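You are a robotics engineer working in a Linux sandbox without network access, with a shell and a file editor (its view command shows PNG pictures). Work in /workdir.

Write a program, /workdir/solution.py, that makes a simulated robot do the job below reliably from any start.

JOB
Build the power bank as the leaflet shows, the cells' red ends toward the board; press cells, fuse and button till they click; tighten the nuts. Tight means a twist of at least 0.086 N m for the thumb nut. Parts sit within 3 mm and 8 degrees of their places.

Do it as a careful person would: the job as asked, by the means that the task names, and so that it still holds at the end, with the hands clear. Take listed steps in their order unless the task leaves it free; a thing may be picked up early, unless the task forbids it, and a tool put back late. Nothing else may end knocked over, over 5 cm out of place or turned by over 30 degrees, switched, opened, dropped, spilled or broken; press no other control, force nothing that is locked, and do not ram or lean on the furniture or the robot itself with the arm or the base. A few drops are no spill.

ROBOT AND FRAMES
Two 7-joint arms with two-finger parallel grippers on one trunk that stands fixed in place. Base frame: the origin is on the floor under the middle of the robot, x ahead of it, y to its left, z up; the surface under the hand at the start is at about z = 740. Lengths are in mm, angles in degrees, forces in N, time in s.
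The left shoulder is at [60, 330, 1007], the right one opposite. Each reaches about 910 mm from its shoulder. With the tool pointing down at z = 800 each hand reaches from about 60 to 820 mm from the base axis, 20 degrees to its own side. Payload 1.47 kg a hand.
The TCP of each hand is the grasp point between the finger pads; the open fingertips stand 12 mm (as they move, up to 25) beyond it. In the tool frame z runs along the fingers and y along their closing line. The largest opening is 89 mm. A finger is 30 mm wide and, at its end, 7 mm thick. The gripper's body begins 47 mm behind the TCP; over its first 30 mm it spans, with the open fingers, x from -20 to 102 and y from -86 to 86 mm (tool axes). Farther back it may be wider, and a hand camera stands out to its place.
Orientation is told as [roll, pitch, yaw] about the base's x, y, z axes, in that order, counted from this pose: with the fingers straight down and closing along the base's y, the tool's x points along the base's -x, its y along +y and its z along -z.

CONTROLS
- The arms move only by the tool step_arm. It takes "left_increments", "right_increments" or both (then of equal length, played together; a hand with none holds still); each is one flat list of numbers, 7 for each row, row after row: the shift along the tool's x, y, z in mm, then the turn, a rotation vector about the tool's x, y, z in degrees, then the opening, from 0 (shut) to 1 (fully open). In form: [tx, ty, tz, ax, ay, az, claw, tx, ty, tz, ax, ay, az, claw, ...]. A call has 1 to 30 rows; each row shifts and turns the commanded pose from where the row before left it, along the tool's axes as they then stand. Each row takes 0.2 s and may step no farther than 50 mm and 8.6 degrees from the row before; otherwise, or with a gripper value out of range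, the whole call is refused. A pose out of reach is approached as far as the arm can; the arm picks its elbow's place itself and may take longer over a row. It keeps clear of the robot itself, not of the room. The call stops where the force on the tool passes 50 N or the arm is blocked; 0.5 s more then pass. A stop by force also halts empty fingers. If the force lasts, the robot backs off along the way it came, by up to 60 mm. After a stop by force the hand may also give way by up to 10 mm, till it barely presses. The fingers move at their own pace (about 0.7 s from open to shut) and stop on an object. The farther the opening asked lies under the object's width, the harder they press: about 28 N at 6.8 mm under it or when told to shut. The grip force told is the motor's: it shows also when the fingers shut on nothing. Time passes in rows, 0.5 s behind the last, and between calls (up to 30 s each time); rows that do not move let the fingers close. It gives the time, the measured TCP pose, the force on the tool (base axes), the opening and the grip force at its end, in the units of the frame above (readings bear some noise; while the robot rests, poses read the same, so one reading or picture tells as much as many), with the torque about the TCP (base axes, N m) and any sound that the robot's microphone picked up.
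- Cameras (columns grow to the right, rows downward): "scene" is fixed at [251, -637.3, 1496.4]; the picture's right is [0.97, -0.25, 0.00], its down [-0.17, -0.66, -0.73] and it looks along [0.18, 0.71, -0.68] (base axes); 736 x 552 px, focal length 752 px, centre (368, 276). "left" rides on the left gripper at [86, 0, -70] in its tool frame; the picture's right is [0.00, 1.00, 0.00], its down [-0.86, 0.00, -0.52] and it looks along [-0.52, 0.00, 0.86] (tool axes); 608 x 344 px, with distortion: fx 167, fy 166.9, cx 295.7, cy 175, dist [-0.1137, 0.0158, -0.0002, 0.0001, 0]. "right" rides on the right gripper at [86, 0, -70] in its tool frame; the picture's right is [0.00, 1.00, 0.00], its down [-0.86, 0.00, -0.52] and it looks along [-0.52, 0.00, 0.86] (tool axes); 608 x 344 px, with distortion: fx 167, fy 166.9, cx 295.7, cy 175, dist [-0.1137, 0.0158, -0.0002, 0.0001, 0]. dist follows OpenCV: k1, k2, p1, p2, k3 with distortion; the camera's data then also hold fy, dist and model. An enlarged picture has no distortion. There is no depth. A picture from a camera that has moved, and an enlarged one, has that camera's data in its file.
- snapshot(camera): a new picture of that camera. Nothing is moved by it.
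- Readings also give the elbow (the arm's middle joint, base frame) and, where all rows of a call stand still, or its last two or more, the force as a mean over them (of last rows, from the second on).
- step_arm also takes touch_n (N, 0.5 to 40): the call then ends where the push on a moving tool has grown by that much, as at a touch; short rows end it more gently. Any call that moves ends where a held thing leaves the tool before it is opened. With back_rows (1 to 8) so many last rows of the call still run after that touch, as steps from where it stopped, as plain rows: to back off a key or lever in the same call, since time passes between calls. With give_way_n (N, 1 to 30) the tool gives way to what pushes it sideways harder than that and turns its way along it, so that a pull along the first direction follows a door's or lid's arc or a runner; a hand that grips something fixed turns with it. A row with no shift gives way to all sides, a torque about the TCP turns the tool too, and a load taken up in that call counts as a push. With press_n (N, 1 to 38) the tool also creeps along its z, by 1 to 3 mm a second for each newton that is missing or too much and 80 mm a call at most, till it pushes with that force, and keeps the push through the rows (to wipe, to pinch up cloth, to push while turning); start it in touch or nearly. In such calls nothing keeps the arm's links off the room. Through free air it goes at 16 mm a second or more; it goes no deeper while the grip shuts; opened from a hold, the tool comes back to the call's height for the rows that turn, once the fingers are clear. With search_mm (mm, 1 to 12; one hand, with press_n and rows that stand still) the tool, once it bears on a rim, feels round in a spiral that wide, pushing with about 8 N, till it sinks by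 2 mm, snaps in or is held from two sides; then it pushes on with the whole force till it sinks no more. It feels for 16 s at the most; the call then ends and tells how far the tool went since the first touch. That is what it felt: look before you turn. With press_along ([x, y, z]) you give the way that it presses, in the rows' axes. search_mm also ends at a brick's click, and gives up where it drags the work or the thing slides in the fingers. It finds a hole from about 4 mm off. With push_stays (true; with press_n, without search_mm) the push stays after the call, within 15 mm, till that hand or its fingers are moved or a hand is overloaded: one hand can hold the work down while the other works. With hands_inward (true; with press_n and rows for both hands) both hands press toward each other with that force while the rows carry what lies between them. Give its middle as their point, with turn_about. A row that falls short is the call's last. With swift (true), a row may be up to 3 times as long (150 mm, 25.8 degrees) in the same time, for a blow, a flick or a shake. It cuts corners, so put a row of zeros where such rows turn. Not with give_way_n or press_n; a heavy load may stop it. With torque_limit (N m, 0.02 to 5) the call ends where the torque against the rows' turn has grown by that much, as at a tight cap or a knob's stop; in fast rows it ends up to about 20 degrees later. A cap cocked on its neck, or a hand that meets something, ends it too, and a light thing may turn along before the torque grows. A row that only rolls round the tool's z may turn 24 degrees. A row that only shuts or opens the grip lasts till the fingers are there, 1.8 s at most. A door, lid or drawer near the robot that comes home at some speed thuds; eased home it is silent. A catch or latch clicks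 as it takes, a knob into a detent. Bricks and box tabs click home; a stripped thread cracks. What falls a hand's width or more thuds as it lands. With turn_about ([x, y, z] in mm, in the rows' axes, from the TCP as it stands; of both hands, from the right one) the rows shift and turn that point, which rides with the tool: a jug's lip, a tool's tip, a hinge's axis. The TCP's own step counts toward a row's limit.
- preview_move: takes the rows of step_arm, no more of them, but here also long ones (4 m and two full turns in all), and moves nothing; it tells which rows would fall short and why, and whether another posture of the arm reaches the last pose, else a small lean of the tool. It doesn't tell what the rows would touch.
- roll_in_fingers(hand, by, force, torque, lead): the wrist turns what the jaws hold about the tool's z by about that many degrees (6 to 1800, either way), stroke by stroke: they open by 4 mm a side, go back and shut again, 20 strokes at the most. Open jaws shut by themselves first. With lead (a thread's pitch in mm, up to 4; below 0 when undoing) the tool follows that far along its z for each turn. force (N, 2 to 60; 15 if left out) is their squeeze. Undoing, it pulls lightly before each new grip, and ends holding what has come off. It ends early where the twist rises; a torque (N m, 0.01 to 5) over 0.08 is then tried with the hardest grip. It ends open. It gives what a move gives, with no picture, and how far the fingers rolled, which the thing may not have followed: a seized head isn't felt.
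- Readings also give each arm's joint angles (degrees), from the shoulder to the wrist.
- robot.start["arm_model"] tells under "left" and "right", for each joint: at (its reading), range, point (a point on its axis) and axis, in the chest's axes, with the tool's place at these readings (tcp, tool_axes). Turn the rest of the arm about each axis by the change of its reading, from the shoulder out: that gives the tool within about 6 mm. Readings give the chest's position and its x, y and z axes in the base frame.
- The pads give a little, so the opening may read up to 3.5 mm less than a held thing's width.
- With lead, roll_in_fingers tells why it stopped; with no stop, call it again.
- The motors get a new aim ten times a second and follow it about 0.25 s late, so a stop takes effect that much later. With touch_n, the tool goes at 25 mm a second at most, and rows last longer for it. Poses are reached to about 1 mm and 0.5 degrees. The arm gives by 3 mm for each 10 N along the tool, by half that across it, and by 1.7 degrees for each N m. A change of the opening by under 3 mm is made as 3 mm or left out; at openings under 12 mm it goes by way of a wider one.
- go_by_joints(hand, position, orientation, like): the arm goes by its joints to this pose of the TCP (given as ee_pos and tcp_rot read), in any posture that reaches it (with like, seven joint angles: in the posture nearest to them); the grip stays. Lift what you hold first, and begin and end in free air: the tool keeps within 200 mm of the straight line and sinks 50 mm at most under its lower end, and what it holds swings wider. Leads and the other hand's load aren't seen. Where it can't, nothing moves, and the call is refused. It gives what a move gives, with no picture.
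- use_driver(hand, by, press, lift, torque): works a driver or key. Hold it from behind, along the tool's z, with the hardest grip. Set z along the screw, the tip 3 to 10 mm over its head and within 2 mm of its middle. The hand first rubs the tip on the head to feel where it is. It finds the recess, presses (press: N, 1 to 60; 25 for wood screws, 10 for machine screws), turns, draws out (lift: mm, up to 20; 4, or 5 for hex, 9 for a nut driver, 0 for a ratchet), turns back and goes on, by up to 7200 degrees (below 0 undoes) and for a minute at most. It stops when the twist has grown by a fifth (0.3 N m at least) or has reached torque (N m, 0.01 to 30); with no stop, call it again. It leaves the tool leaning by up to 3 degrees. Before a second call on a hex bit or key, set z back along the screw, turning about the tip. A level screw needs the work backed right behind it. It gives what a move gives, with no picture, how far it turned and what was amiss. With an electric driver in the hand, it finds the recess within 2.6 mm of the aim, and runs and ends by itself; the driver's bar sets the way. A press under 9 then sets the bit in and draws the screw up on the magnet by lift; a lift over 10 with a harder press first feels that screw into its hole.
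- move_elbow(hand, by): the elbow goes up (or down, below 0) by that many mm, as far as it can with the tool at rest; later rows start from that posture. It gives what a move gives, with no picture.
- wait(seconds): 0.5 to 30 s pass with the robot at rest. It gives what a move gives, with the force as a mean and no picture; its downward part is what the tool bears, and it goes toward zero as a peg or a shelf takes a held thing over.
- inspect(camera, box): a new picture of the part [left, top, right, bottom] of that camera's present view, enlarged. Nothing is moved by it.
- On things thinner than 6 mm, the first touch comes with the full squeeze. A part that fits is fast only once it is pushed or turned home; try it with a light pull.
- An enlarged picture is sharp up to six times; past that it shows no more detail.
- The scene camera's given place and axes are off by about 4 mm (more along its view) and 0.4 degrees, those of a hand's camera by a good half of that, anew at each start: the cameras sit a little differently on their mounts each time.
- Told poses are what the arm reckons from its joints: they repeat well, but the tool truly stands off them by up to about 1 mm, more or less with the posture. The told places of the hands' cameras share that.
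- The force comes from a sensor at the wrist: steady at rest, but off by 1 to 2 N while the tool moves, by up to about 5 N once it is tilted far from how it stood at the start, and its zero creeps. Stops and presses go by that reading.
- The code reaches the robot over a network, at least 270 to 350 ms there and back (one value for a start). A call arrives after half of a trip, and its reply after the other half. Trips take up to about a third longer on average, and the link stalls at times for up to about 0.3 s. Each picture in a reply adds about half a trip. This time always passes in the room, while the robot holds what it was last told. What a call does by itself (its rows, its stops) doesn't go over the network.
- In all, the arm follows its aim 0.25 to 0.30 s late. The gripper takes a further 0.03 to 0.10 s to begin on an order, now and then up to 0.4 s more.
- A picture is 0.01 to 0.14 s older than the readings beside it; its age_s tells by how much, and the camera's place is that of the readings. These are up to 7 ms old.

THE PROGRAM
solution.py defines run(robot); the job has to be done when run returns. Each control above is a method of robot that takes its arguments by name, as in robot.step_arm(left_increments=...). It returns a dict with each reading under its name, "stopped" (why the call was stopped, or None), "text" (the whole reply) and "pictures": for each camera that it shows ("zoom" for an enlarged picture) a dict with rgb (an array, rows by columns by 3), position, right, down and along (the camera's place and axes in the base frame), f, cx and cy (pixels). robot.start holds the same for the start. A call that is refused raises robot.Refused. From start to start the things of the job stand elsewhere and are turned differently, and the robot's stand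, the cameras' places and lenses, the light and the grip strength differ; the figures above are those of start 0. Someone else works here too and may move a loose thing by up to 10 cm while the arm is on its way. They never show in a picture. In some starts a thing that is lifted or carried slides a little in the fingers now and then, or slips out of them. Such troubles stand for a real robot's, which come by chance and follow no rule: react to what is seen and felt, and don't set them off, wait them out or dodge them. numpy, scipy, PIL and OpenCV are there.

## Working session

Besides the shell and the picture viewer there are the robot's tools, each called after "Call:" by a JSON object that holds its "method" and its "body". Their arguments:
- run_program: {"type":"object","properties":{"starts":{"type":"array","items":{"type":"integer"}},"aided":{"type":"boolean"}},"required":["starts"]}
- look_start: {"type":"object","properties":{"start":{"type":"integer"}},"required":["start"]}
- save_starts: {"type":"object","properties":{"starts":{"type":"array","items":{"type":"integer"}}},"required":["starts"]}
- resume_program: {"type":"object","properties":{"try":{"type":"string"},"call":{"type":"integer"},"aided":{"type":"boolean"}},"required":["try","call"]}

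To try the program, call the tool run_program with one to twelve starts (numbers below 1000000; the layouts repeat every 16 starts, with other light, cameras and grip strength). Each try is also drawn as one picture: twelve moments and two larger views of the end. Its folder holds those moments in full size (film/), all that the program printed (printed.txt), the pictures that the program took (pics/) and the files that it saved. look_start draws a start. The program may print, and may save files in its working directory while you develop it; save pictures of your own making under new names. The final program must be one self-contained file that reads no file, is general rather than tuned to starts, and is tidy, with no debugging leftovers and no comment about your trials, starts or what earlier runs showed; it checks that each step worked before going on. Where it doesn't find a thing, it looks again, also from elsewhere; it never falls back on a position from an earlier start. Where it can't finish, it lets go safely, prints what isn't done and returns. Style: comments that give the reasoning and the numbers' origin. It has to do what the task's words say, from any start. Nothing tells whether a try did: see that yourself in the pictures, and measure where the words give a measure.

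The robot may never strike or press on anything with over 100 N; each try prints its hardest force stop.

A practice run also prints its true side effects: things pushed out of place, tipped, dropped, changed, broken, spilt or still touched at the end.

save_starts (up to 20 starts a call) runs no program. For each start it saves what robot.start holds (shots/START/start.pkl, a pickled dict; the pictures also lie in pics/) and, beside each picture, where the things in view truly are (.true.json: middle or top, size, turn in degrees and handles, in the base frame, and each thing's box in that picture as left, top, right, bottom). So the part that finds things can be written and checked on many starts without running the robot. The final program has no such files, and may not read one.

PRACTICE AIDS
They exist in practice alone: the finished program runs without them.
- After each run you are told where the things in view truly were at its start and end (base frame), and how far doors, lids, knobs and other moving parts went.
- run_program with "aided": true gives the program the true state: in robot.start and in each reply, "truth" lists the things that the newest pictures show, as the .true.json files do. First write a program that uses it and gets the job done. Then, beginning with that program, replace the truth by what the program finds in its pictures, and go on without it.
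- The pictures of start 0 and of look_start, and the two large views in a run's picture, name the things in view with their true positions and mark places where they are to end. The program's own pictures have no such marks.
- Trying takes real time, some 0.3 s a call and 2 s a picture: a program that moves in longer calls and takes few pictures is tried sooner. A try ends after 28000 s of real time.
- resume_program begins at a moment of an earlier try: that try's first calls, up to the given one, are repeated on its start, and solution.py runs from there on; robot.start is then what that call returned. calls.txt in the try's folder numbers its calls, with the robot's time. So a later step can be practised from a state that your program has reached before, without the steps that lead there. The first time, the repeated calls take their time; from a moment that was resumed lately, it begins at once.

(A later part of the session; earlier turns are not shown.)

```bash
cd /workdir && for s in 27 31; do echo == $s; grep -v "look left\|look right" runs/033_start$s/log.txt | grep -B14 -A6 "passed its limit" | head -30 | cut -c1-250; done
```

```text
== 27
#76 t192.2 l 3  [382.6, 100.7, 824.2] [0.1, 0.0, 49.9] F [-0.3, 0.0, -0.3] w 0.0 J3 22 J7 -95 left joints allow a turn about the tool's z of: [80.0, -270.0]
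#77 t196.1 l 14  [313.1, 147.7, 854.1] [-0.1, 0.2, 150.0] F [0.1, -0.3, -0.1] w 88.8 J3 29 J7 -6 left joints allow a turn about the tool's z of: [230.0, -220.0]
#79 t198.3 l 4  [388.6, 104.2, 854.8] [-0.1, 0.2, 149.9] F [-0.3, 0.1, -0.2] w 88.8 J3 32 J7 2 left joints allow a turn about the tool's z of: [170.0, -170.0]
  @ spot contact plate [380.31 111.16 747.93  50.89  97.72 110.77] 0.56 [d022]
  @ spot contact plate [380.31 111.16 747.93  50.89  97.72 110.77] 0.56 [d023]
  @ plan left turn 7.93 58.0 [374.99  99.58 769.17] 45.96 [d024]
#81 t209.7 l 16  [379.8, 89.9, 825.2] [11.1, -2.5, 45.9] F [-0.2, 0.1, 0.2] w 58.1 J3 33 J7 -88 left joints allow a turn about the tool's z of: [90.0, -260.0]
  @ measure [380.24 111.03 747.71  53.52 109.7  102.55] [380.17 110.91 747.73  53.25 109.88 102.76] 0.73 0.83 [d025]
  @ plan left shift 8.63 27.2 [363.92 130.53 776.89] 137.14 [d026]
#83 t215.2 l 14  [374.6, 129.8, 826.4] [7.6, -10.1, 137.1] F [0.1, -0.1, -0.2] w 26.9 J3 24 J7 -16 left joints allow a turn about the tool's z of: [160.0, -190.0]
  @ measure [380.13 110.96 747.75  53.64 110.97 102.13] [380.14 110.97 747.75  53.61 111.   102.16] 0.73 0.85 [d027]
  @ plan left shift 8.51 27.2 [364.17 130.81 776.91] 137.26 [d028]
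#85 t217.9 l 1  [374.9, 130.5, 822.8] [8.6, -10.2, 137.4] F [-0.1, -0.1, 0.0] w 26.9 J3 24 J7 -16 left joints allow a turn about the tool's z of: [160.0, -190.0]
#86 t221.4 l 13 {'touch_n': 3} [363.6, 131.0, 776.6] [8.6, -10.2, 137.5] F [-0.2, 0.0, -0.2] w 26.9 J3 24 J7 -14 left joints allow a turn about the tool's z of: [210.0, -190.0]
#87 t222.8 l 1  [364.4, 130.7, 777.6] [8.9, -10.6, 137.4] F [0.7, 0.1, 0.8] w 0.0 J3 24 J7 -14 left joints allow a turn about the tool's z of: [210.0, -190.0] | stopped in row 1 (left hand): the force on the tool passed its limit at 50 N (the reading
  @ SETBACK the left arm stopped: stopped in row 1 (left hand): the force on the tool passed its limit at 50 N (the readings are from after the stop); the commanded pose is now the measured one 
#88 t224.1 l 2  [363.9, 131.0, 826.1] [8.9, -10.6, 137.4] F [0.0, 0.1, 0.0] w 0.0 J3 25 J7 -17 left joints allow a turn about the tool's z of: [160.0, -190.0]
#89 t226.2 l 5  [305.6, 154.1, 855.1] [0.0, 0.2, 150.0] F [0.1, 0.0, 0.0] w 88.8 J3 27 J7 -7 left joints allow a turn about the tool's z of: [230.0, -220.0]
#91 t228.5 l 4  [379.7, 111.9, 854.7] [0.0, 0.0, 150.0] F [-0.3, -0.1, -0.4] w 88.8 J3 31 J7 0 left joints allow a turn about the tool's z of: [170.0, -210.0]
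  @ spot contact plate [383.24 112.1  754.6  -35.79  15.12 141.1 ] 0.35 [d029]
  @ spot contact plate [383.24 112.1  754.6  -35.79  15.12 141.1 ] 0.35 [d030]
  @ spot contact plate [387.64 102.65 754.78   0.     0.01 131.89] 0.12 [d031]
== 31
#83 t222.9 l 19 {'touch_n': 3} [339.5, 72.8, 767.0] [0.1, 0.3, 134.9] F [-0.2, -0.5, 1.1] w 0.0 J3 25 J7 3 left joints allow a turn about the tool's z of: [220.0, -180.0] | stopped in row 19 (left hand): TOUCH
#84 t224.2 l 2 {'press_n': 6, 'press_along': [-0.11909438164488803, 0.005390560791233188, 0.9928683045162587]} [339.7, 72.6, 766.8] [0.1, 0.2, 134.9] F [-1.2, 0.4, 5.0] w 0.0 J3 25 J7 3 left joints allow a turn about the tool's z of: [220.0, -180.0]
#85 t226.9 l 9 {'press_n': 6, 'press_along': [-8.673617379884035e-19, -4.336808689942018e-19, 0.999999999999]} [317.8, 54.3, 767.1] [0.0, 0.3, 135.0] F [1.2, 0.6, 5.8] w 0.0 J3 26 J7 8 left joints allow a turn about the tool's z of: [220.0, -170.0]
#86 t229.1 l 3  [317.9, 54.0, 822.4] [0.1, 0.3, 134.9] F [-0.2, -0.2, 0.5] w 0.0 J3 28 J7 -0 left joints allow a turn about the tool's z of: [170.0, -170.0]
#87 t230.9 l 4  [256.3, 113.9, 853.6] [0.3, 0.0, 134.9] F [-0.3, -0.5, 0.2] w 88.9 J3 24 J7 -10 left joints allow a turn about the tool's z of: [230.0, -220.0]
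#89 t233.9 l 4  [315.9, 54.5, 854.4] [-0.2, -0.3, 134.9] F [0.1, -0.4, 0.2] w 88.9 J3 28 J7 -2 left joints allow a turn about the tool's z of: [170.0, -220.0]
  @ spot contact plate [318.39  55.01 741.47  44.13  98.72  98.71] 0.63 [d060]
  @ spot contact plate [318.39  55.01 741.47  44.13  98.72  98.71] 0.63 [d061]
  @ plan left turn 1.18 54.6 [310.19  47.69 763.66] 41.8 
#91 t246.4 l 13  [309.6, 47.2, 823.8] [0.0, -0.1, 42.0] F [-0.2, -0.2, 0.5] w 54.8 J3 22 J7 -91 left joints allow a turn about the tool's z of: [80.0, -270.0]
  @ measure [318.22  54.97 741.15  43.79  98.23  99.22] [318.12  54.88 741.21  43.78  98.16  99.24] 0.67 0.84 [d062]
  @ plan left turn 1.13 54.6 [309.75  47.38 763.27] 41.9 
#93 t249.0 l 1  [308.3, 46.4, 819.9] [0.2, -0.5, 42.1] F [0.0, -0.3, 0.3] w 54.8 J3 23 J7 -89 left joints allow a turn about the tool's z of: [80.0, -260.0]
#94 t252.9 l 15 {'touch_n': 3} [308.9, 47.1, 763.7] [0.0, -0.7, 41.9] F [0.1, -0.2, 0.2] w 54.8 J3 21 J7 -83 left joints allow a turn about the tool's z of: [130.0, -270.0]
#95 t254.6 l 1  [311.0, 45.7, 767.0] [-0.2, -0.6, 42.0] F [-0.2, -0.3, 0.1] w 0.0 J3 21 J7 -83 left joints allow a turn about the tool's z of: [130.0, -260.0] | stopped in row 1 (left hand): the force on the tool passed its limit at 50 N (the reading
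  @ SETBACK the left arm stopped: stopped in row 1 (left hand): the force on the tool passed its limit at 50 N (the readings are from after the stop); the commanded pose is now the measured one 
#96 t256.2 l 3  [310.4, 45.7, 825.2] [-0.3, -0.6, 41.9] F [-0.4, 0.0, 0.4] w 0.0 J3 23 J7 -90 left joints allow a turn about the tool's z of: [80.0, -260.0]
#97 t259.9 l 13  [257.4, 115.3, 855.4] [-0.2, 0.1, 134.9] F [-0.5, -0.2, 0.1] w 88.9 J3 30 J7 -12 left joints allow a turn about the tool's z of: [220.0, -220.0]
#99 t262.1 l 4  [318.6, 54.8, 854.7] [-0.2, 0.0, 134.8] F [0.1, -0.4, 0.5] w 88.9 J3 35 J7 -4 left joints allow a turn about the tool's z of: [170.0, -220.0]
  @ spot contact plate [333.83  39.05 741.59  43.83  99.    99.  ] 0.64 [d063]
  @ spot contact plate [333.83  39.05 741.59  43.83  99.    99.  ] 0.64 [d064]
  @ plan left turn 1.45 54.6 [325.68  31.66 763.78] 42.22 
```

```bash
cd /workdir && sed -n 252,268p sol/07_job.py; sed -n 1,110p sol/02_models.py; cat t35.py; cat off.py
```

```text
            self.go(arm, hover, grasp.opening)
            views = views[:2] + [arm.eye.look(np.vstack([carry(T, kind.model.corners), square(T[:3, 3], 30)]))]
            seen = [view.behind(self.built(arm)) for view in views]
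            T = measure(kind, T, seen, arm.table_z).pose
            # The told poses differ a little from posture to posture, and the part may just have been moved:
            # so the last view has the last word.
            fit = refine(kind.shown(T), T, seen[-1:], (1, 1, 0.05, 0.05, 0.05, 0.3))
            note("measure", six(T), six(fit.pose), fit.match, colour_share(kind, fit.pose, seen[-1:]), view=seen[-1], fits=[(kind.shown(T), fit.pose)])  # dev
            if fit.match < 0.25 or (fit.match < 0.6 and colour_share(kind, fit.pose, seen[-1:]) < 0.3):
                raise Setback("it is no longer where it was")
            T = fit.pose
            grasp = best_grasp([arm])
            off = inverse(hover) @ self.hover(arm, grasp.tool)
            if span(off[:3, 3], (0, 0)) < 13 and np.linalg.norm(rotation_vector(off[:3, :3])) < 32:
                break
        return grasp

# ---------------------------------------------------------------- solid models

LYING_X = turn(y=90)  # takes a prism's own z axis to x
LYING_Y = turn(x=90)  # takes it to -y, and the prism's y to z


@dataclass
class Prism:
    """A convex outline drawn out along z. With bottom == top it is a mark on a face."""
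    outline: np.ndarray
    bottom: float
    top: float
    tint: str = None
    axes: np.ndarray = field(default_factory=lambda: np.eye(3))
    rounding: tuple = (0, 0)  # radii of the bottom and top edges

    def corners(self, z):
        return np.column_stack([self.outline, np.full(len(self.outline), z)]) @ self.axes.T

    def normals(self):
        """Outward normals of the sides, the bottom and the top."""
        edge = np.roll(self.outline, -1, 0) - self.outline
        sides = unit(np.column_stack([edge[:, 1], -edge[:, 0], np.zeros(len(edge))]))
        return np.vstack([sides, -UP, UP]) @ self.axes.T


def box(x, y, z, tint=None, rounding=0):
    (x0, x1), (y0, y1) = sorted(x), sorted(y)
    return Prism(np.array([[x0, y0], [x1, y0], [x1, y1], [x0, y1]], float), *z, tint, rounding=(rounding, rounding))


def rod(x, y, diameter, z, tint=None, axes=np.eye(3), rounding=(0, 0)):
    angles = np.arange(28) * 2 * np.pi / 28
    outline = np.column_stack([np.cos(angles), np.sin(angles)]) * diameter / 2 + [x, y]
    return Prism(outline, *z, tint, axes, rounding)


def about(middle, size):
    return middle - size / 2, middle + size / 2


class Model:
    """Prisms, with points sampled along their edges (those above z = lowest) for fitting to pictures."""

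    def __init__(self, prisms, spacing=1.0, lowest=-np.inf):
        self.solids, self.colours = [p for p in prisms if p.top > p.bottom], {p.tint for p in prisms}
        self.corners = np.vstack([p.corners(z) for p in self.solids for z in (p.bottom, p.top)])
        self.planes = np.vstack([p.normals() for p in self.solids])
        self.offsets = np.concatenate([
            (p.normals() @ np.vstack([p.corners(p.bottom), p.corners(p.top)]).T).max(1) for p in self.solids])
        self.first_plane = np.cumsum([0] + [len(p.outline) + 2 for p in self.solids[:-1]])
        samples = []
        for prism in prisms:
            for start, end, face_a, face_b, smooth, radius in self.edges(prism):
                count = max(1, round(np.linalg.norm(end - start) / spacing))
                for t in (np.arange(count) + 0.5) / count:
                    samples.append((start + t * (end - start), unit(end - start), face_a, face_b, smooth, radius,
                                    TINTS.index(prism.tint) if prism.tint else -1))
        (self.points, self.tangents, self.face_a, self.face_b,
         self.smooth, self.radii, self.tints) = map(np.array, zip(*(s for s in samples if s[0][2] > lowest)))

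    @staticmethod
    def edges(prism):
        low, high, normals = prism.corners(prism.bottom), prism.corners(prism.top), prism.normals()
        count = len(low)
        for i in range(count):
            j = (i + 1) % count
            if prism.top == prism.bottom:
                yield high[i], high[j], normals[-1], normals[-1], False, 0
            else:
                yield low[i], low[j], normals[i], normals[-2], False, prism.rounding[0]
                yield high[i], high[j], normals[i], normals[-1], False, prism.rounding[1]
                yield low[j], high[j], normals[i], normals[j], count > 8, min(prism.rounding) * (count <= 8)

    def contains(self, points):
        return (np.maximum.reduceat(points @ self.planes.T - self.offsets, self.first_plane, 1) < 0).any(1)

    def hides(self, points, eye):
        """Which points lie behind or within a solid, seen from the eye (both in the model's frame)."""
        depth = points @ self.planes.T - self.offsets + 0.1  # the margin keeps a solid from hiding its own edges
        rate = (eye - points) @ self.planes.T
        cross = -depth / np.where(np.abs(rate) < 1e-9, 1e-9, rate)
        enter = np.maximum.reduceat(np.where(rate <= -1e-9, cross, 0), self.first_plane, 1)
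        leave = np.minimum.reduceat(np.where(rate > -1e-9, cross, 1), self.first_plane, 1)
        return (np.maximum(enter, 0) < leave).any(1)


# The kit's measures, taken from enlarged pictures of its parts. The case's frame
# stands on the table under its middle, with the board's end toward -y.
TINTS = ["table", "wood", "grey", "black", "green", "blue", "clear", "red", "orange", "brass"]
JIG_TOP, FLOOR, RIB_TOP, RIM, STUD_TOP = 7.0, 10.4, 19.2, 37.0, 49.0
CELL_D = 18.3
CELL_TOP = FLOOR + CELL_D
BOARD_Y, BOARD_Z = -74.5, 14.3
PLATE_Y = (-45.7, 24.2, 94.05)
BAY_X, BAY_Y = (-11.1, 11.1), (-10.75, 59.1)
STUDS = ((-19.5, -104.05), (19.5, 104.05), (19.5, -104.05), (-19.5, 104.05))  # crosswise, as nuts are tightened


def case_prisms():
    prisms = [box((-25, 25), (-109, 109), (JIG_TOP, FLOOR))]
    a, b, c = PLATE_Y  # the ribs leave 4 mm slots for the plates
    ribs = ((a - 4.8, a - 2), (a + 2, b - 2), (b + 2, c - 2), (c + 2, c + 4.8))
    prisms += [box((-1.4, 1.4), y, (FLOOR, RIB_TOP)) for y in ribs]
    for side in (-1, 1):
        prisms += [box((25.05 * side, 28 * side), (-112, 112), (JIG_TOP, RIM)),
                   box((-25, 25), (109.1 * side, 112 * side), (JIG_TOP, RIM))]
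        prisms += [box((20.8 * side, 25.05 * side), y, (FLOOR, RIB_TOP)) for y in ribs]
        prisms += [box((14.1 * side, 25.05 * side), (99.1 * end, 109.1 * end), (FLOOR, RIM)) for end in (-1, 1)]
        for y, shift in ((y, shift) for y in BAY_Y for shift in (-8.75, 8.75)):  # the clamps' guides
from off import *
class A: pass
for run,looks,pt in [('31:29',(85,87),(610,-25)),('31:34',(144,146),(425,-2))]:
    r=Run(run); job=r.job(looks[0]); job.done=[]; views=[r.view(job,n) for n in looks]; arm=job.arms[r.hands[looks[0]]=='left']
    T=next(parts_near(FUSES,np.array([*pt,740.]),views,arm.table_z)).pose
    VERBOSE[0]=True
    job.go=lambda *a:None
    for k in('feel','press','rise'): setattr(arm,k,lambda *a:None)
    t=time.time(); rel=job.relief(arm,FUSES,T,views); print(job.drag(arm,STEPS[10],T,rel),time.time()-t,rel.room(T[:3,3]),rel.room(job.hints[0]))
    T2=pose([*job.hints[0]],T[:3,:3]); g=job.plan(STEPS[10],T2,rel,job.arms,arm); print(g.blocked)
    VERBOSE[0]=False
"""Offline access to a recorded dev run with the present sol/ code."""
import os; os.environ['OPENBLAS_NUM_THREADS']='1'
import glob,pickle,json,re,sys,time,types
exec(compile(''.join(open(f).read() for f in sorted(glob.glob('/workdir/sol/0*.py'))),'sol','exec'))
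from show import rdir,mont
np.set_printoptions(precision=2,suppress=True,linewidth=200)
cv2.setNumThreads(1)
VERBOSE=[False]
def six(T): return np.concatenate([T[:3,3],rotation_vector(T[:3,:3])])
def note(*a,**k):
    if VERBOSE[0]: print('  @',*a)
def _all(path):
    f=open(path,'rb'); out=[]
    while True:
        try: out.append(pickle.load(f))
        except EOFError: return out
class Run:
    def __init__(s,run):
        s.d=rdir(run); s.R=_all(s.d+'/replies.pkl'); s.states=_all(s.d+'/state.pkl')
        s.log=open(s.d+'/log.txt').read().split('\n')
        s.looks=[(int(m[1]),m[2]) for m in (re.match(r'#(\d+) look (\w+)',l) for l in s.log) if m]
        s.files=dict(zip([n for n,_ in s.looks],sorted(glob.glob(s.d+'/pics/*_zoom.png'),key=lambda f:int(os.path.basename(f).split('_')[0]))[-len(s.looks):]))
        s.hands=dict(s.looks)
        start=dict(s.R[0]); start['pictures']={h:s.states[0]['arms'][i]['lens'] for i,h in enumerate(('right','left'))}
        s.robot=types.SimpleNamespace(start=start)
    def job(s,call):
        st=[x for x in s.states if x['call']<=call][-1] if call>=s.states[0]['call'] else s.states[0]
        job=Job(s.robot)
        for a,d in zip(job.arms,st['arms']):
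            for k in ('aim','asked','case','table_z','parked'): setattr(a,k,d[k])
            a.eye.mount,a.eye.correction,a.eye.table_colour=d['mount'],d['correction'],d['table_colour']
        job.done=STEPS[:st['done']]; job.leaflet_x=st['leaflet_x']; job.surveys=st['surveys']
        views=[]
        for png,f,c,told,tool,hand in [x['views'] for x in s.states if x['views'] and x['call']<=st['call']][-1]:
            p=dict(rgb=cv2.imdecode(png,1),f=f,cx=c[0]+.5,cy=c[1]+.5,position=told[:3,3],right=told[:3,0],down=told[:3,1],along=told[:3,2])
            views.append(View(p,job.arms[hand=='left'].eye,tool,OPEN))
        job.bench=Bench(views)
        return job
    def view(s,job,n):
        f=s.files[n]; p=json.load(open(f[:-3]+'json')); p['rgb']=cv2.imread(f)[...,::-1].copy()
        hand=s.hands[n]; eye=job.arms[hand=='left'].eye
        w=[r[hand+'_gripper_width'] for r in s.R[:n+1-(s.states[0]['call'] if s.R[0]['time']>1 else 0)] if hand+'_gripper_width' in r][-1]
        return View(p,eye,camera_pose(p)@inverse(eye.mount),w)
def draw(view,fits=(),text=''):
    im=(255*(view.rgb/255.)**.65).astype(np.uint8)
    for m,T in fits:
        o=Outline(m,T,view)
        if len(o.points):
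            g,w=o.weighed_gaps(0.4)
            for uv,ww in zip(np.round(o.uv).astype(int),w):
                if 0<=uv[1]<im.shape[0] and 0<=uv[0]<im.shape[1]: im[uv[1],uv[0]]=(0,255,0) if ww>.4 else (255,0,255)
    cv2.putText(im,text,(3,14),0,.5,(255,255,0))
    return im
```

```bash
cd /workdir && sed -n 1,363p sol/03_vision.py | sed -n '1,250p'
```

```text
# ---------------------------------------------------------------- pictures

def sample(image, uv):
    """The image's values at these pixel positions (columns, rows); zero outside of it."""
    flat = np.ascontiguousarray(uv, np.float32).reshape(-1, 2)
    count = len(flat)
    grid = np.vstack([flat, np.zeros((-count % 1024 or 1024, 2), np.float32)]).reshape(-1, 1024, 2)
    values = cv2.remap(image, grid, None, cv2.INTER_LINEAR)
    return values.reshape(-1, *image.shape[2:])[:count].reshape(*uv.shape[:-1], *image.shape[2:])


def ramp(value, start, end):
    return np.clip((value - start) / (end - start), 0, 1)


def log_colours(rgb):
    """ln(red / green), ln(blue / green) and ln(green): shadow changes only the last."""
    logs = np.log(cv2.GaussianBlur(rgb.astype(np.float32), (0, 0), 0.8) + 3)
    return logs[..., 0] - logs[..., 1], logs[..., 2] - logs[..., 1], logs[..., 1]


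def table_colour(views):
    """The commonest greenish colour; all others are counted from it, which undoes a camera's cast."""
    colours = np.vstack([np.dstack(log_colours(view.rgb)).reshape(-1, 3) for view in views])
    greenish = colours[(colours[:, 0] < -0.03) & (colours[:, 1] < -0.03)]
    if len(greenish) < 0.02 * len(colours):
        raise Stuck("the table is not in view")
    middle = np.median(greenish, 0)
    return np.median(colours[np.hypot(*(colours - middle)[:, :2].T) < 0.06], 0)


def camera_pose(picture):
    u, _, vt = np.linalg.svd(np.array([picture[k] for k in ("right", "down", "along")], float).T)
    return pose(picture["position"], u @ vt)


class View:
    """An enlarged picture with its camera's corrected place, and the tool's pose beside it."""

    def __init__(self, picture, eye, tool, opening):
        self.rgb = picture["rgb"].astype(np.float32)
        self.f, self.centre = picture["f"], np.array([picture["cx"], picture["cy"]]) - 0.5
        self.told, self.eye, self.tool = camera_pose(picture), eye, tool
        self.size = np.array(self.rgb.shape[1::-1])
        self.hiders = [(fingers(opening), tool)]
        self._tints = {}

    @property
    def camera(self):
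        return self.told @ self.eye.correction

    def project(self, points):
        q = carry(inverse(self.camera), points)
        return self.centre + self.f * q[..., :2] / np.maximum(q[..., 2:], 1)

    def inside(self, uv, margin=1):
        return ((uv >= margin) & (uv <= self.size - 1 - margin)).all(-1)

    def ray(self, uv):
        return self.camera[:3, :3] @ np.append((np.asarray(uv) - self.centre) / self.f, 1)

    def pixels_per_mm(self, point):
        return self.f / carry(inverse(self.camera), point)[2]

    def slide(self, point, z):
        """The point at height z that lies on the same line of sight."""
        origin = self.camera[:3, 3]
        return origin + (point - origin) * (z - origin[2]) / (point[2] - origin[2])

    def hidden(self, points):
        mask = np.zeros(len(points), bool)
        for model, T in self.hiders:
            back = inverse(T)
            mask |= model.hides(carry(back, points), carry(back, self.camera[:3, 3]))
        return mask

    def behind(self, things):
        """The same view, for fitting something that these (model, pose) pairs may hide."""
        view = copy(self)
        view.hiders = self.hiders + list(things)
        return view

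    def bare(self):
        """The same view, for something that may as well lie on top of the known things."""
        view = copy(self)
        view.hiders = self.hiders[:1]
        return view

    def tint(self, name):
        """How surely each pixel shows this material, from 0 to 1."""
        if not self._tints:
            u, v, light = (a - b for a, b in zip(log_colours(self.rgb), self.eye.table_colour))
            # Glare moves each colour along a line toward grey, so the classes are wedges that
            # open away from grey, which lies at (0.14, 0.10) counted from the table's green.
            table = ramp(np.hypot(u, v), 0.105, 0.07)
            grey = ramp(np.hypot(u - 0.14, v - 0.11), 0.115, 0.08)
            tints = {
                "table": table,
                "wood": ramp(np.hypot(u - 0.33, (v + 0.2) * 0.8), 0.17, 0.12),
                "grey": grey,
                "black": grey * ramp(light, -0.15, -0.45),
                "green": ramp(u, -0.08, -0.14) * ramp(v, 0.03, -0.02),
                "blue": ramp(v, 0.33, 0.40) * ramp(u, 0.0, -0.15),
                "clear": ramp(v, 0.14, 0.19) * ramp(v, 0.42, 0.35) * ramp(u, 0.06, 0.0),
                "red": ramp(u, 0.4, 0.6) * ramp(v + 0.25 * (u - 0.6), -0.1, -0.02),
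                "orange": ramp(u, 0.45, 0.53) * ramp(v + 0.9 * (u - 0.58), -0.06, -0.14),
                "brass": ramp(u, 0.56, 0.48) * ramp(v + 0.6 * u, -0.08, -0.17) * ramp(u, -0.05, 0.05),
            }
            self._tints.update({k: m.astype(np.float32) for k, m in tints.items()})
        return self._tints[name]


def silhouette(model, T, view):
    mask = np.zeros(view.rgb.shape[:2], np.uint8)
    for solid in model.solids:
        corners = view.project(carry(T, np.vstack([solid.corners(solid.bottom), solid.corners(solid.top)])))
        cv2.fillConvexPoly(mask, cv2.convexHull(np.clip(np.round(corners), -5000, 5000).astype(np.int32)), 1)
    return mask > 0


class Plan:
    """Views laid flat on a level plane: rows run along x, columns along y."""

    def __init__(self, views, low, high, z, step, tint=""):
        self.low, self.step, self.z, self.views = np.array(low[:2], float), step, z, views
        xs, ys = (np.arange(a, b, step) for a, b in zip(low[:2], high[:2]))
        points = np.stack(np.broadcast_arrays(xs[:, None], ys[None, :], z), -1)
        self.pixels = [v.project(points) for v in views]
        self.seen = [v.inside(uv) & ~self.covered(v, uv, tint) for v, uv in zip(views, self.pixels)]
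        # Each place is taken from the view that looks at it most nearly from above.
        distances = [np.where(seen, np.linalg.norm(points[..., :2] - v.camera[:2, 3], axis=-1), np.inf)
                     for v, seen in zip(views, self.seen)]
        self.source, self.known = np.argmin(distances, 0), np.any(self.seen, 0)
        self._layers = {}

    @staticmethod
    def covered(view, uv, tint):
        """Where the view shows its own fingers, or a known thing of the colour that is looked for."""
        known = view.hiders[:1] + [(model, T) for model, T in view.hiders if tint in model.colours]
        return sample(np.any([silhouette(model, T, view) for model, T in known], 0).astype(np.uint8), uv) > 0

    def each(self, name):
        return np.array([sample(v.tint(name), uv) * seen for v, uv, seen in zip(self.views, self.pixels, self.seen)])

    def layer(self, name):
        if name not in self._layers:
            self._layers[name] = np.take_along_axis(self.each(name), self.source[None], 0)[0]
        return self._layers[name]

    def place(self, row, column):
        return np.array([*(self.low + self.step * np.array([row, column])), self.z])

    def read(self, image, points):
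        return sample(image, ((points[..., :2] - self.low) / self.step)[..., ::-1])

    def stencil(self, patch, yaw, reach):
        """Weights that average over a Patch turned by yaw."""
        offsets = np.arange(-reach, reach + 1) * self.step
        x, y = np.meshgrid(offsets, offsets, indexing="ij")
        c, s = np.cos(np.radians(yaw)), np.sin(np.radians(yaw))
        along, across = c * x + s * y, c * y - s * x
        outside = np.maximum(np.abs(along) - patch.length / 2, np.abs(across) - patch.width / 2)
        if patch.round:
            outside = np.hypot(along, across) - patch.length / 2
        weights = ramp(outside, self.step / 2, -self.step / 2)
        if patch.border:
            weights = ramp(outside, patch.border + 3, patch.border + 2) * ramp(outside, patch.border - 1, patch.border)
        return (weights / weights.sum()).astype(np.float32)

    def match(self, pattern, least, apart):
        """Places where the pattern (a list of Patches) scores at least so much: (score, point, yaw), best first."""
        size = max(np.hypot(p.length / 2, p.width / 2) + p.border + 4 for p in pattern)
        yaws = [0] if all(p.round for p in pattern) else np.arange(0, 180, 15 if size < 20 else 6 if size < 60 else 3)
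        best, best_yaw = np.zeros(self.source.shape, np.float32), np.zeros(self.source.shape)
        for yaw in yaws:
            score = sum(p.weight * cv2.filter2D(self.layer(p.tint), -1, self.stencil(p, yaw, int(size / self.step)),
                                                borderType=cv2.BORDER_CONSTANT) for p in pattern)
            best_yaw[score > best] = yaw
            best = np.maximum(best, score)
        found = []
        while best.max() >= least and len(found) < 12:
            row, column = np.unravel_index(best.argmax(), best.shape)
            found.append((float(best[row, column]), self.place(row, column), best_yaw[row, column]))
            cv2.circle(best, (int(column), int(row)), int(apart / self.step), 0, -1)
        return found


@dataclass
class Patch:
    """A rectangle or disc of one material in a pattern; with a border, the band that far outside of it."""
    tint: str
    weight: float
    length: float
    width: float
    border: float = 0.0
    round: bool = False


def blot(tint, ground, length, width, round):
    """A pattern that is of this material within and of any other around, best of the ground's."""
    return [Patch(name, sign * weight, length, width, border=border, round=round)
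            for name, weight in ((tint, 1), (ground, -0.3)) for sign, border in ((1, 0), (-1, 3))]


# ---------------------------------------------------------------- fitting models to pictures

class Outline:
    """The edge points of a model that one view shows, with the edges' normals in the picture."""

    def __init__(self, model, T, view):
        eye = carry(inverse(T), view.camera[:3, 3])
        sight = unit(eye - model.points)
        facing_a, facing_b = (model.face_a * sight).sum(1), (model.face_b * sight).sum(1)
        rim = (facing_a > 0) != (facing_b > 0)
        # An edge behind a face that is seen edge-on all but merges with the edge in front of it.
        crease = (facing_a > 0.12) & (facing_b > 0.12) & ~model.smooth & (model.radii == 0)
        sideways = np.cross(model.tangents, sight)
        world = carry(T, model.points)
        index = np.flatnonzero((rim | crease) & (np.linalg.norm(sideways, axis=1) > 0.3)
                               & view.inside(view.project(world), 4))
        self.index = index = index[~model.hides(model.points[index], eye) & ~view.hidden(world[index])]
        corner, sideways = (model.face_a + model.face_b)[index], unit(sideways[index])
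        outward = sideways * np.where((sideways * corner).sum(1, keepdims=True) < 0, -1, 1)
        # A rounded edge shows its outline where the line of sight grazes it.
        self.view, self.points = view, model.points[index] + model.radii[index, None] * (outward - corner)
        self.uv = view.project(carry(T, self.points))
        self.along = unit(view.project(carry(T, self.points + 0.1 * model.tangents[index])) - self.uv)
        normal, away = self.along[:, ::-1] * [1, -1], view.project(carry(T, self.points + 0.1 * outward)) - self.uv
        self.normal = normal * np.where((normal * away).sum(1, keepdims=True) < 0, -1, 1)
        self.tints = np.where(rim[index], model.tints[index], -1)
        self.sides = np.where(rim[index], np.hstack([outward, -outward]).argmax(1), -1)  # which way the outline faces
        self.scale = view.pixels_per_mm(world[index].mean(0) if len(index) else T[:3, 3])

    def scores(self, poses, width):
        """How much contrast, and how much of the model's own colour, the edges have at each pose."""
        few = np.random.default_rng(0).permutation(len(self.points))[:300]
        normal, tints = self.normal[few], self.tints[few]
        uv = self.view.project(self.points[few] @ poses[:, :3, :3].transpose(0, 2, 1) + poses[:, None, :3, 3])
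        reach = max(1.0, width * self.scale)
        inner, outer = uv - reach * normal, uv + reach * normal
        soft = cv2.GaussianBlur(self.view.rgb, (0, 0), reach / 2)
        a, b = sample(soft, inner), sample(soft, outer)
        contrast = np.linalg.norm(a - b, axis=-1) / (np.linalg.norm(a + b, axis=-1) / 2 + 25)
        total = (contrast / (contrast + 0.12) * self.view.inside(uv, reach + 1)).sum(1)
        for tint in set(tints) - {-1}:
            layer, own = cv2.GaussianBlur(self.view.tint(TINTS[tint]), (0, 0), reach / 2), tints == tint
            total += (sample(layer, inner[:, own]) - sample(layer, outer[:, own])).sum(1)
        return total / len(few)

    def gaps(self, window):
```

```bash
cd /workdir && for f in runs/02[5-9]*/log.txt runs/030*/log.txt; do awk -v f=$f '/^==== step/{s=$3" "$4} /@ plan/{ if ($5+0>4.9 && $4!="shift" || $5+0>8.9) print f, s, $0}' $f; done | awk '{k=$1" "$2; c[k]++; l[k]=$0} END{for(k in c) print c[k], l[k]}' | sort -k2 | cut -c1-150; grep -n "^CLAMP\|^FUSE\|^NUT\|^CAP\|^PLATE\|^BOARD \|^BOARD=" -A3 sol/02_models.py | cut -c1-170
```

```text
1 runs/029_start32/log.txt 5 cell   @ plan right seat 10.27 23.9 [600.87 -11.53 771.66] 92.1 [d054]
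4 runs/029_start34/log.txt 8 cell   @ plan left shift 29.39 52.2 [501.23 141.28 761.01] 89.69 [d120]
4 runs/029_start36/log.txt 4 cell   @ plan right shift 13.23 73.8 [476.14 -54.07 769.84] 178.4 [d058]
8 runs/029_start37/log.txt 13 thumb   @ plan right turn 41.08 19.0 [391.71 -55.02 784.94] 117.23 [d141]
4 runs/029_start42/log.txt 4 cell   @ plan left shift 12.49 27.3 [ 701.32 -110.59  771.36] 80.53 [d048]
8 runs/030_start27/log.txt 0 circuit   @ plan left seat 24.15 25.0 [523.    63.45 772.07] 89.68 [d026]
1 runs/030_start28/log.txt 1 fuse   @ plan right turn 8.01 28.0 [410.43 -70.61 790.76] 0.25 [d038]
2 runs/030_start38/log.txt 1 fuse   @ plan right shift 10.0 32.32 [763.99 -62.37 769.53] -18.0 [d037]
95:PLATE_Y = (-45.7, 24.2, 94.05)
96-BAY_X, BAY_Y = (-11.1, 11.1), (-10.75, 59.1)
97-STUDS = ((-19.5, -104.05), (19.5, 104.05), (19.5, -104.05), (-19.5, 104.05))  # crosswise, as nuts are tightened
98-
--
125:PLATE_PRISMS = [box((-24.5, 24.5), (-1.55, 1.55), (-12, 12), "green"),
126-                *(rod(x, -2.4, 10, (1.55, 1.55), axes=turn(z=face) @ LYING_Y) for x in BAY_X for face in (0, 180))]
127:PLATE, SLOTTED_PLATE = Model(PLATE_PRISMS), Model(PLATE_PRISMS, lowest=-1)  # a slot hides the lower half
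128-CELL = Model([rod(0, 0, CELL_D, (-32.3, 24), "blue", LYING_X),  # a small nub at the red end makes up the 65 mm
129-              rod(0, 0, CELL_D, (24, 31), "red", LYING_X)])
130:CLAMP = Model([box((-24.5, 24.5), (-7, 7), (-2.3, 2.3), "black"), box((-23.7, 23.7), (-6.2, 6.2), (-3.7, 3.7))])
131:BOARD = Model([  # its frame is at the middle of the card
132-    box((-22.5, 22.5), (-23.4, 23.4), (-1, 1), "green"),
133-    box((-8, 8), (-8, 8), (1, 13), rounding=1.6),                    # the switch
134-    rod(0, 0, 3.9, (13, 17.2), rounding=(0, 0.8)),                   # its stem
--
141:CAP = Model([rod(0, 0, 13, (-8, 8), "red", rounding=(0, 1.26))], 0.7)
142-BLADE = np.array([(5.5, -1), (10.3, -1), (11.9, -0.4), (11.9, 0.4), (10.3, 1), (5.5, 1)])  # from the side, tapered
143:FUSE = Model([box((-9.5, 9.5), (-2.6, 2.6), (-5.5, 5.5), "orange", 1.1),  # its frame is at the middle of the body
144-              *(Prism(BLADE, *about(x, 5.2), axes=LYING_X) for x in (-4.4, 4.4))], 0.7)
145-COVER = Model([box((-112, 112), (-28, 28), (-2.5, 2.5), "clear"), rod(-BOARD_Y, 0, 16, (2.5, 2.5))], 2.0)
146:NUT = Model([rod(0, 0, 15.8, (-3.7, 5.5), "brass"), rod(0, 0, 10, (-5.5, -3.7)), rod(0, 0, 4.65, (5.5, 5.5))], 0.7)
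147-
148-
149-def fingertip(opening):
```

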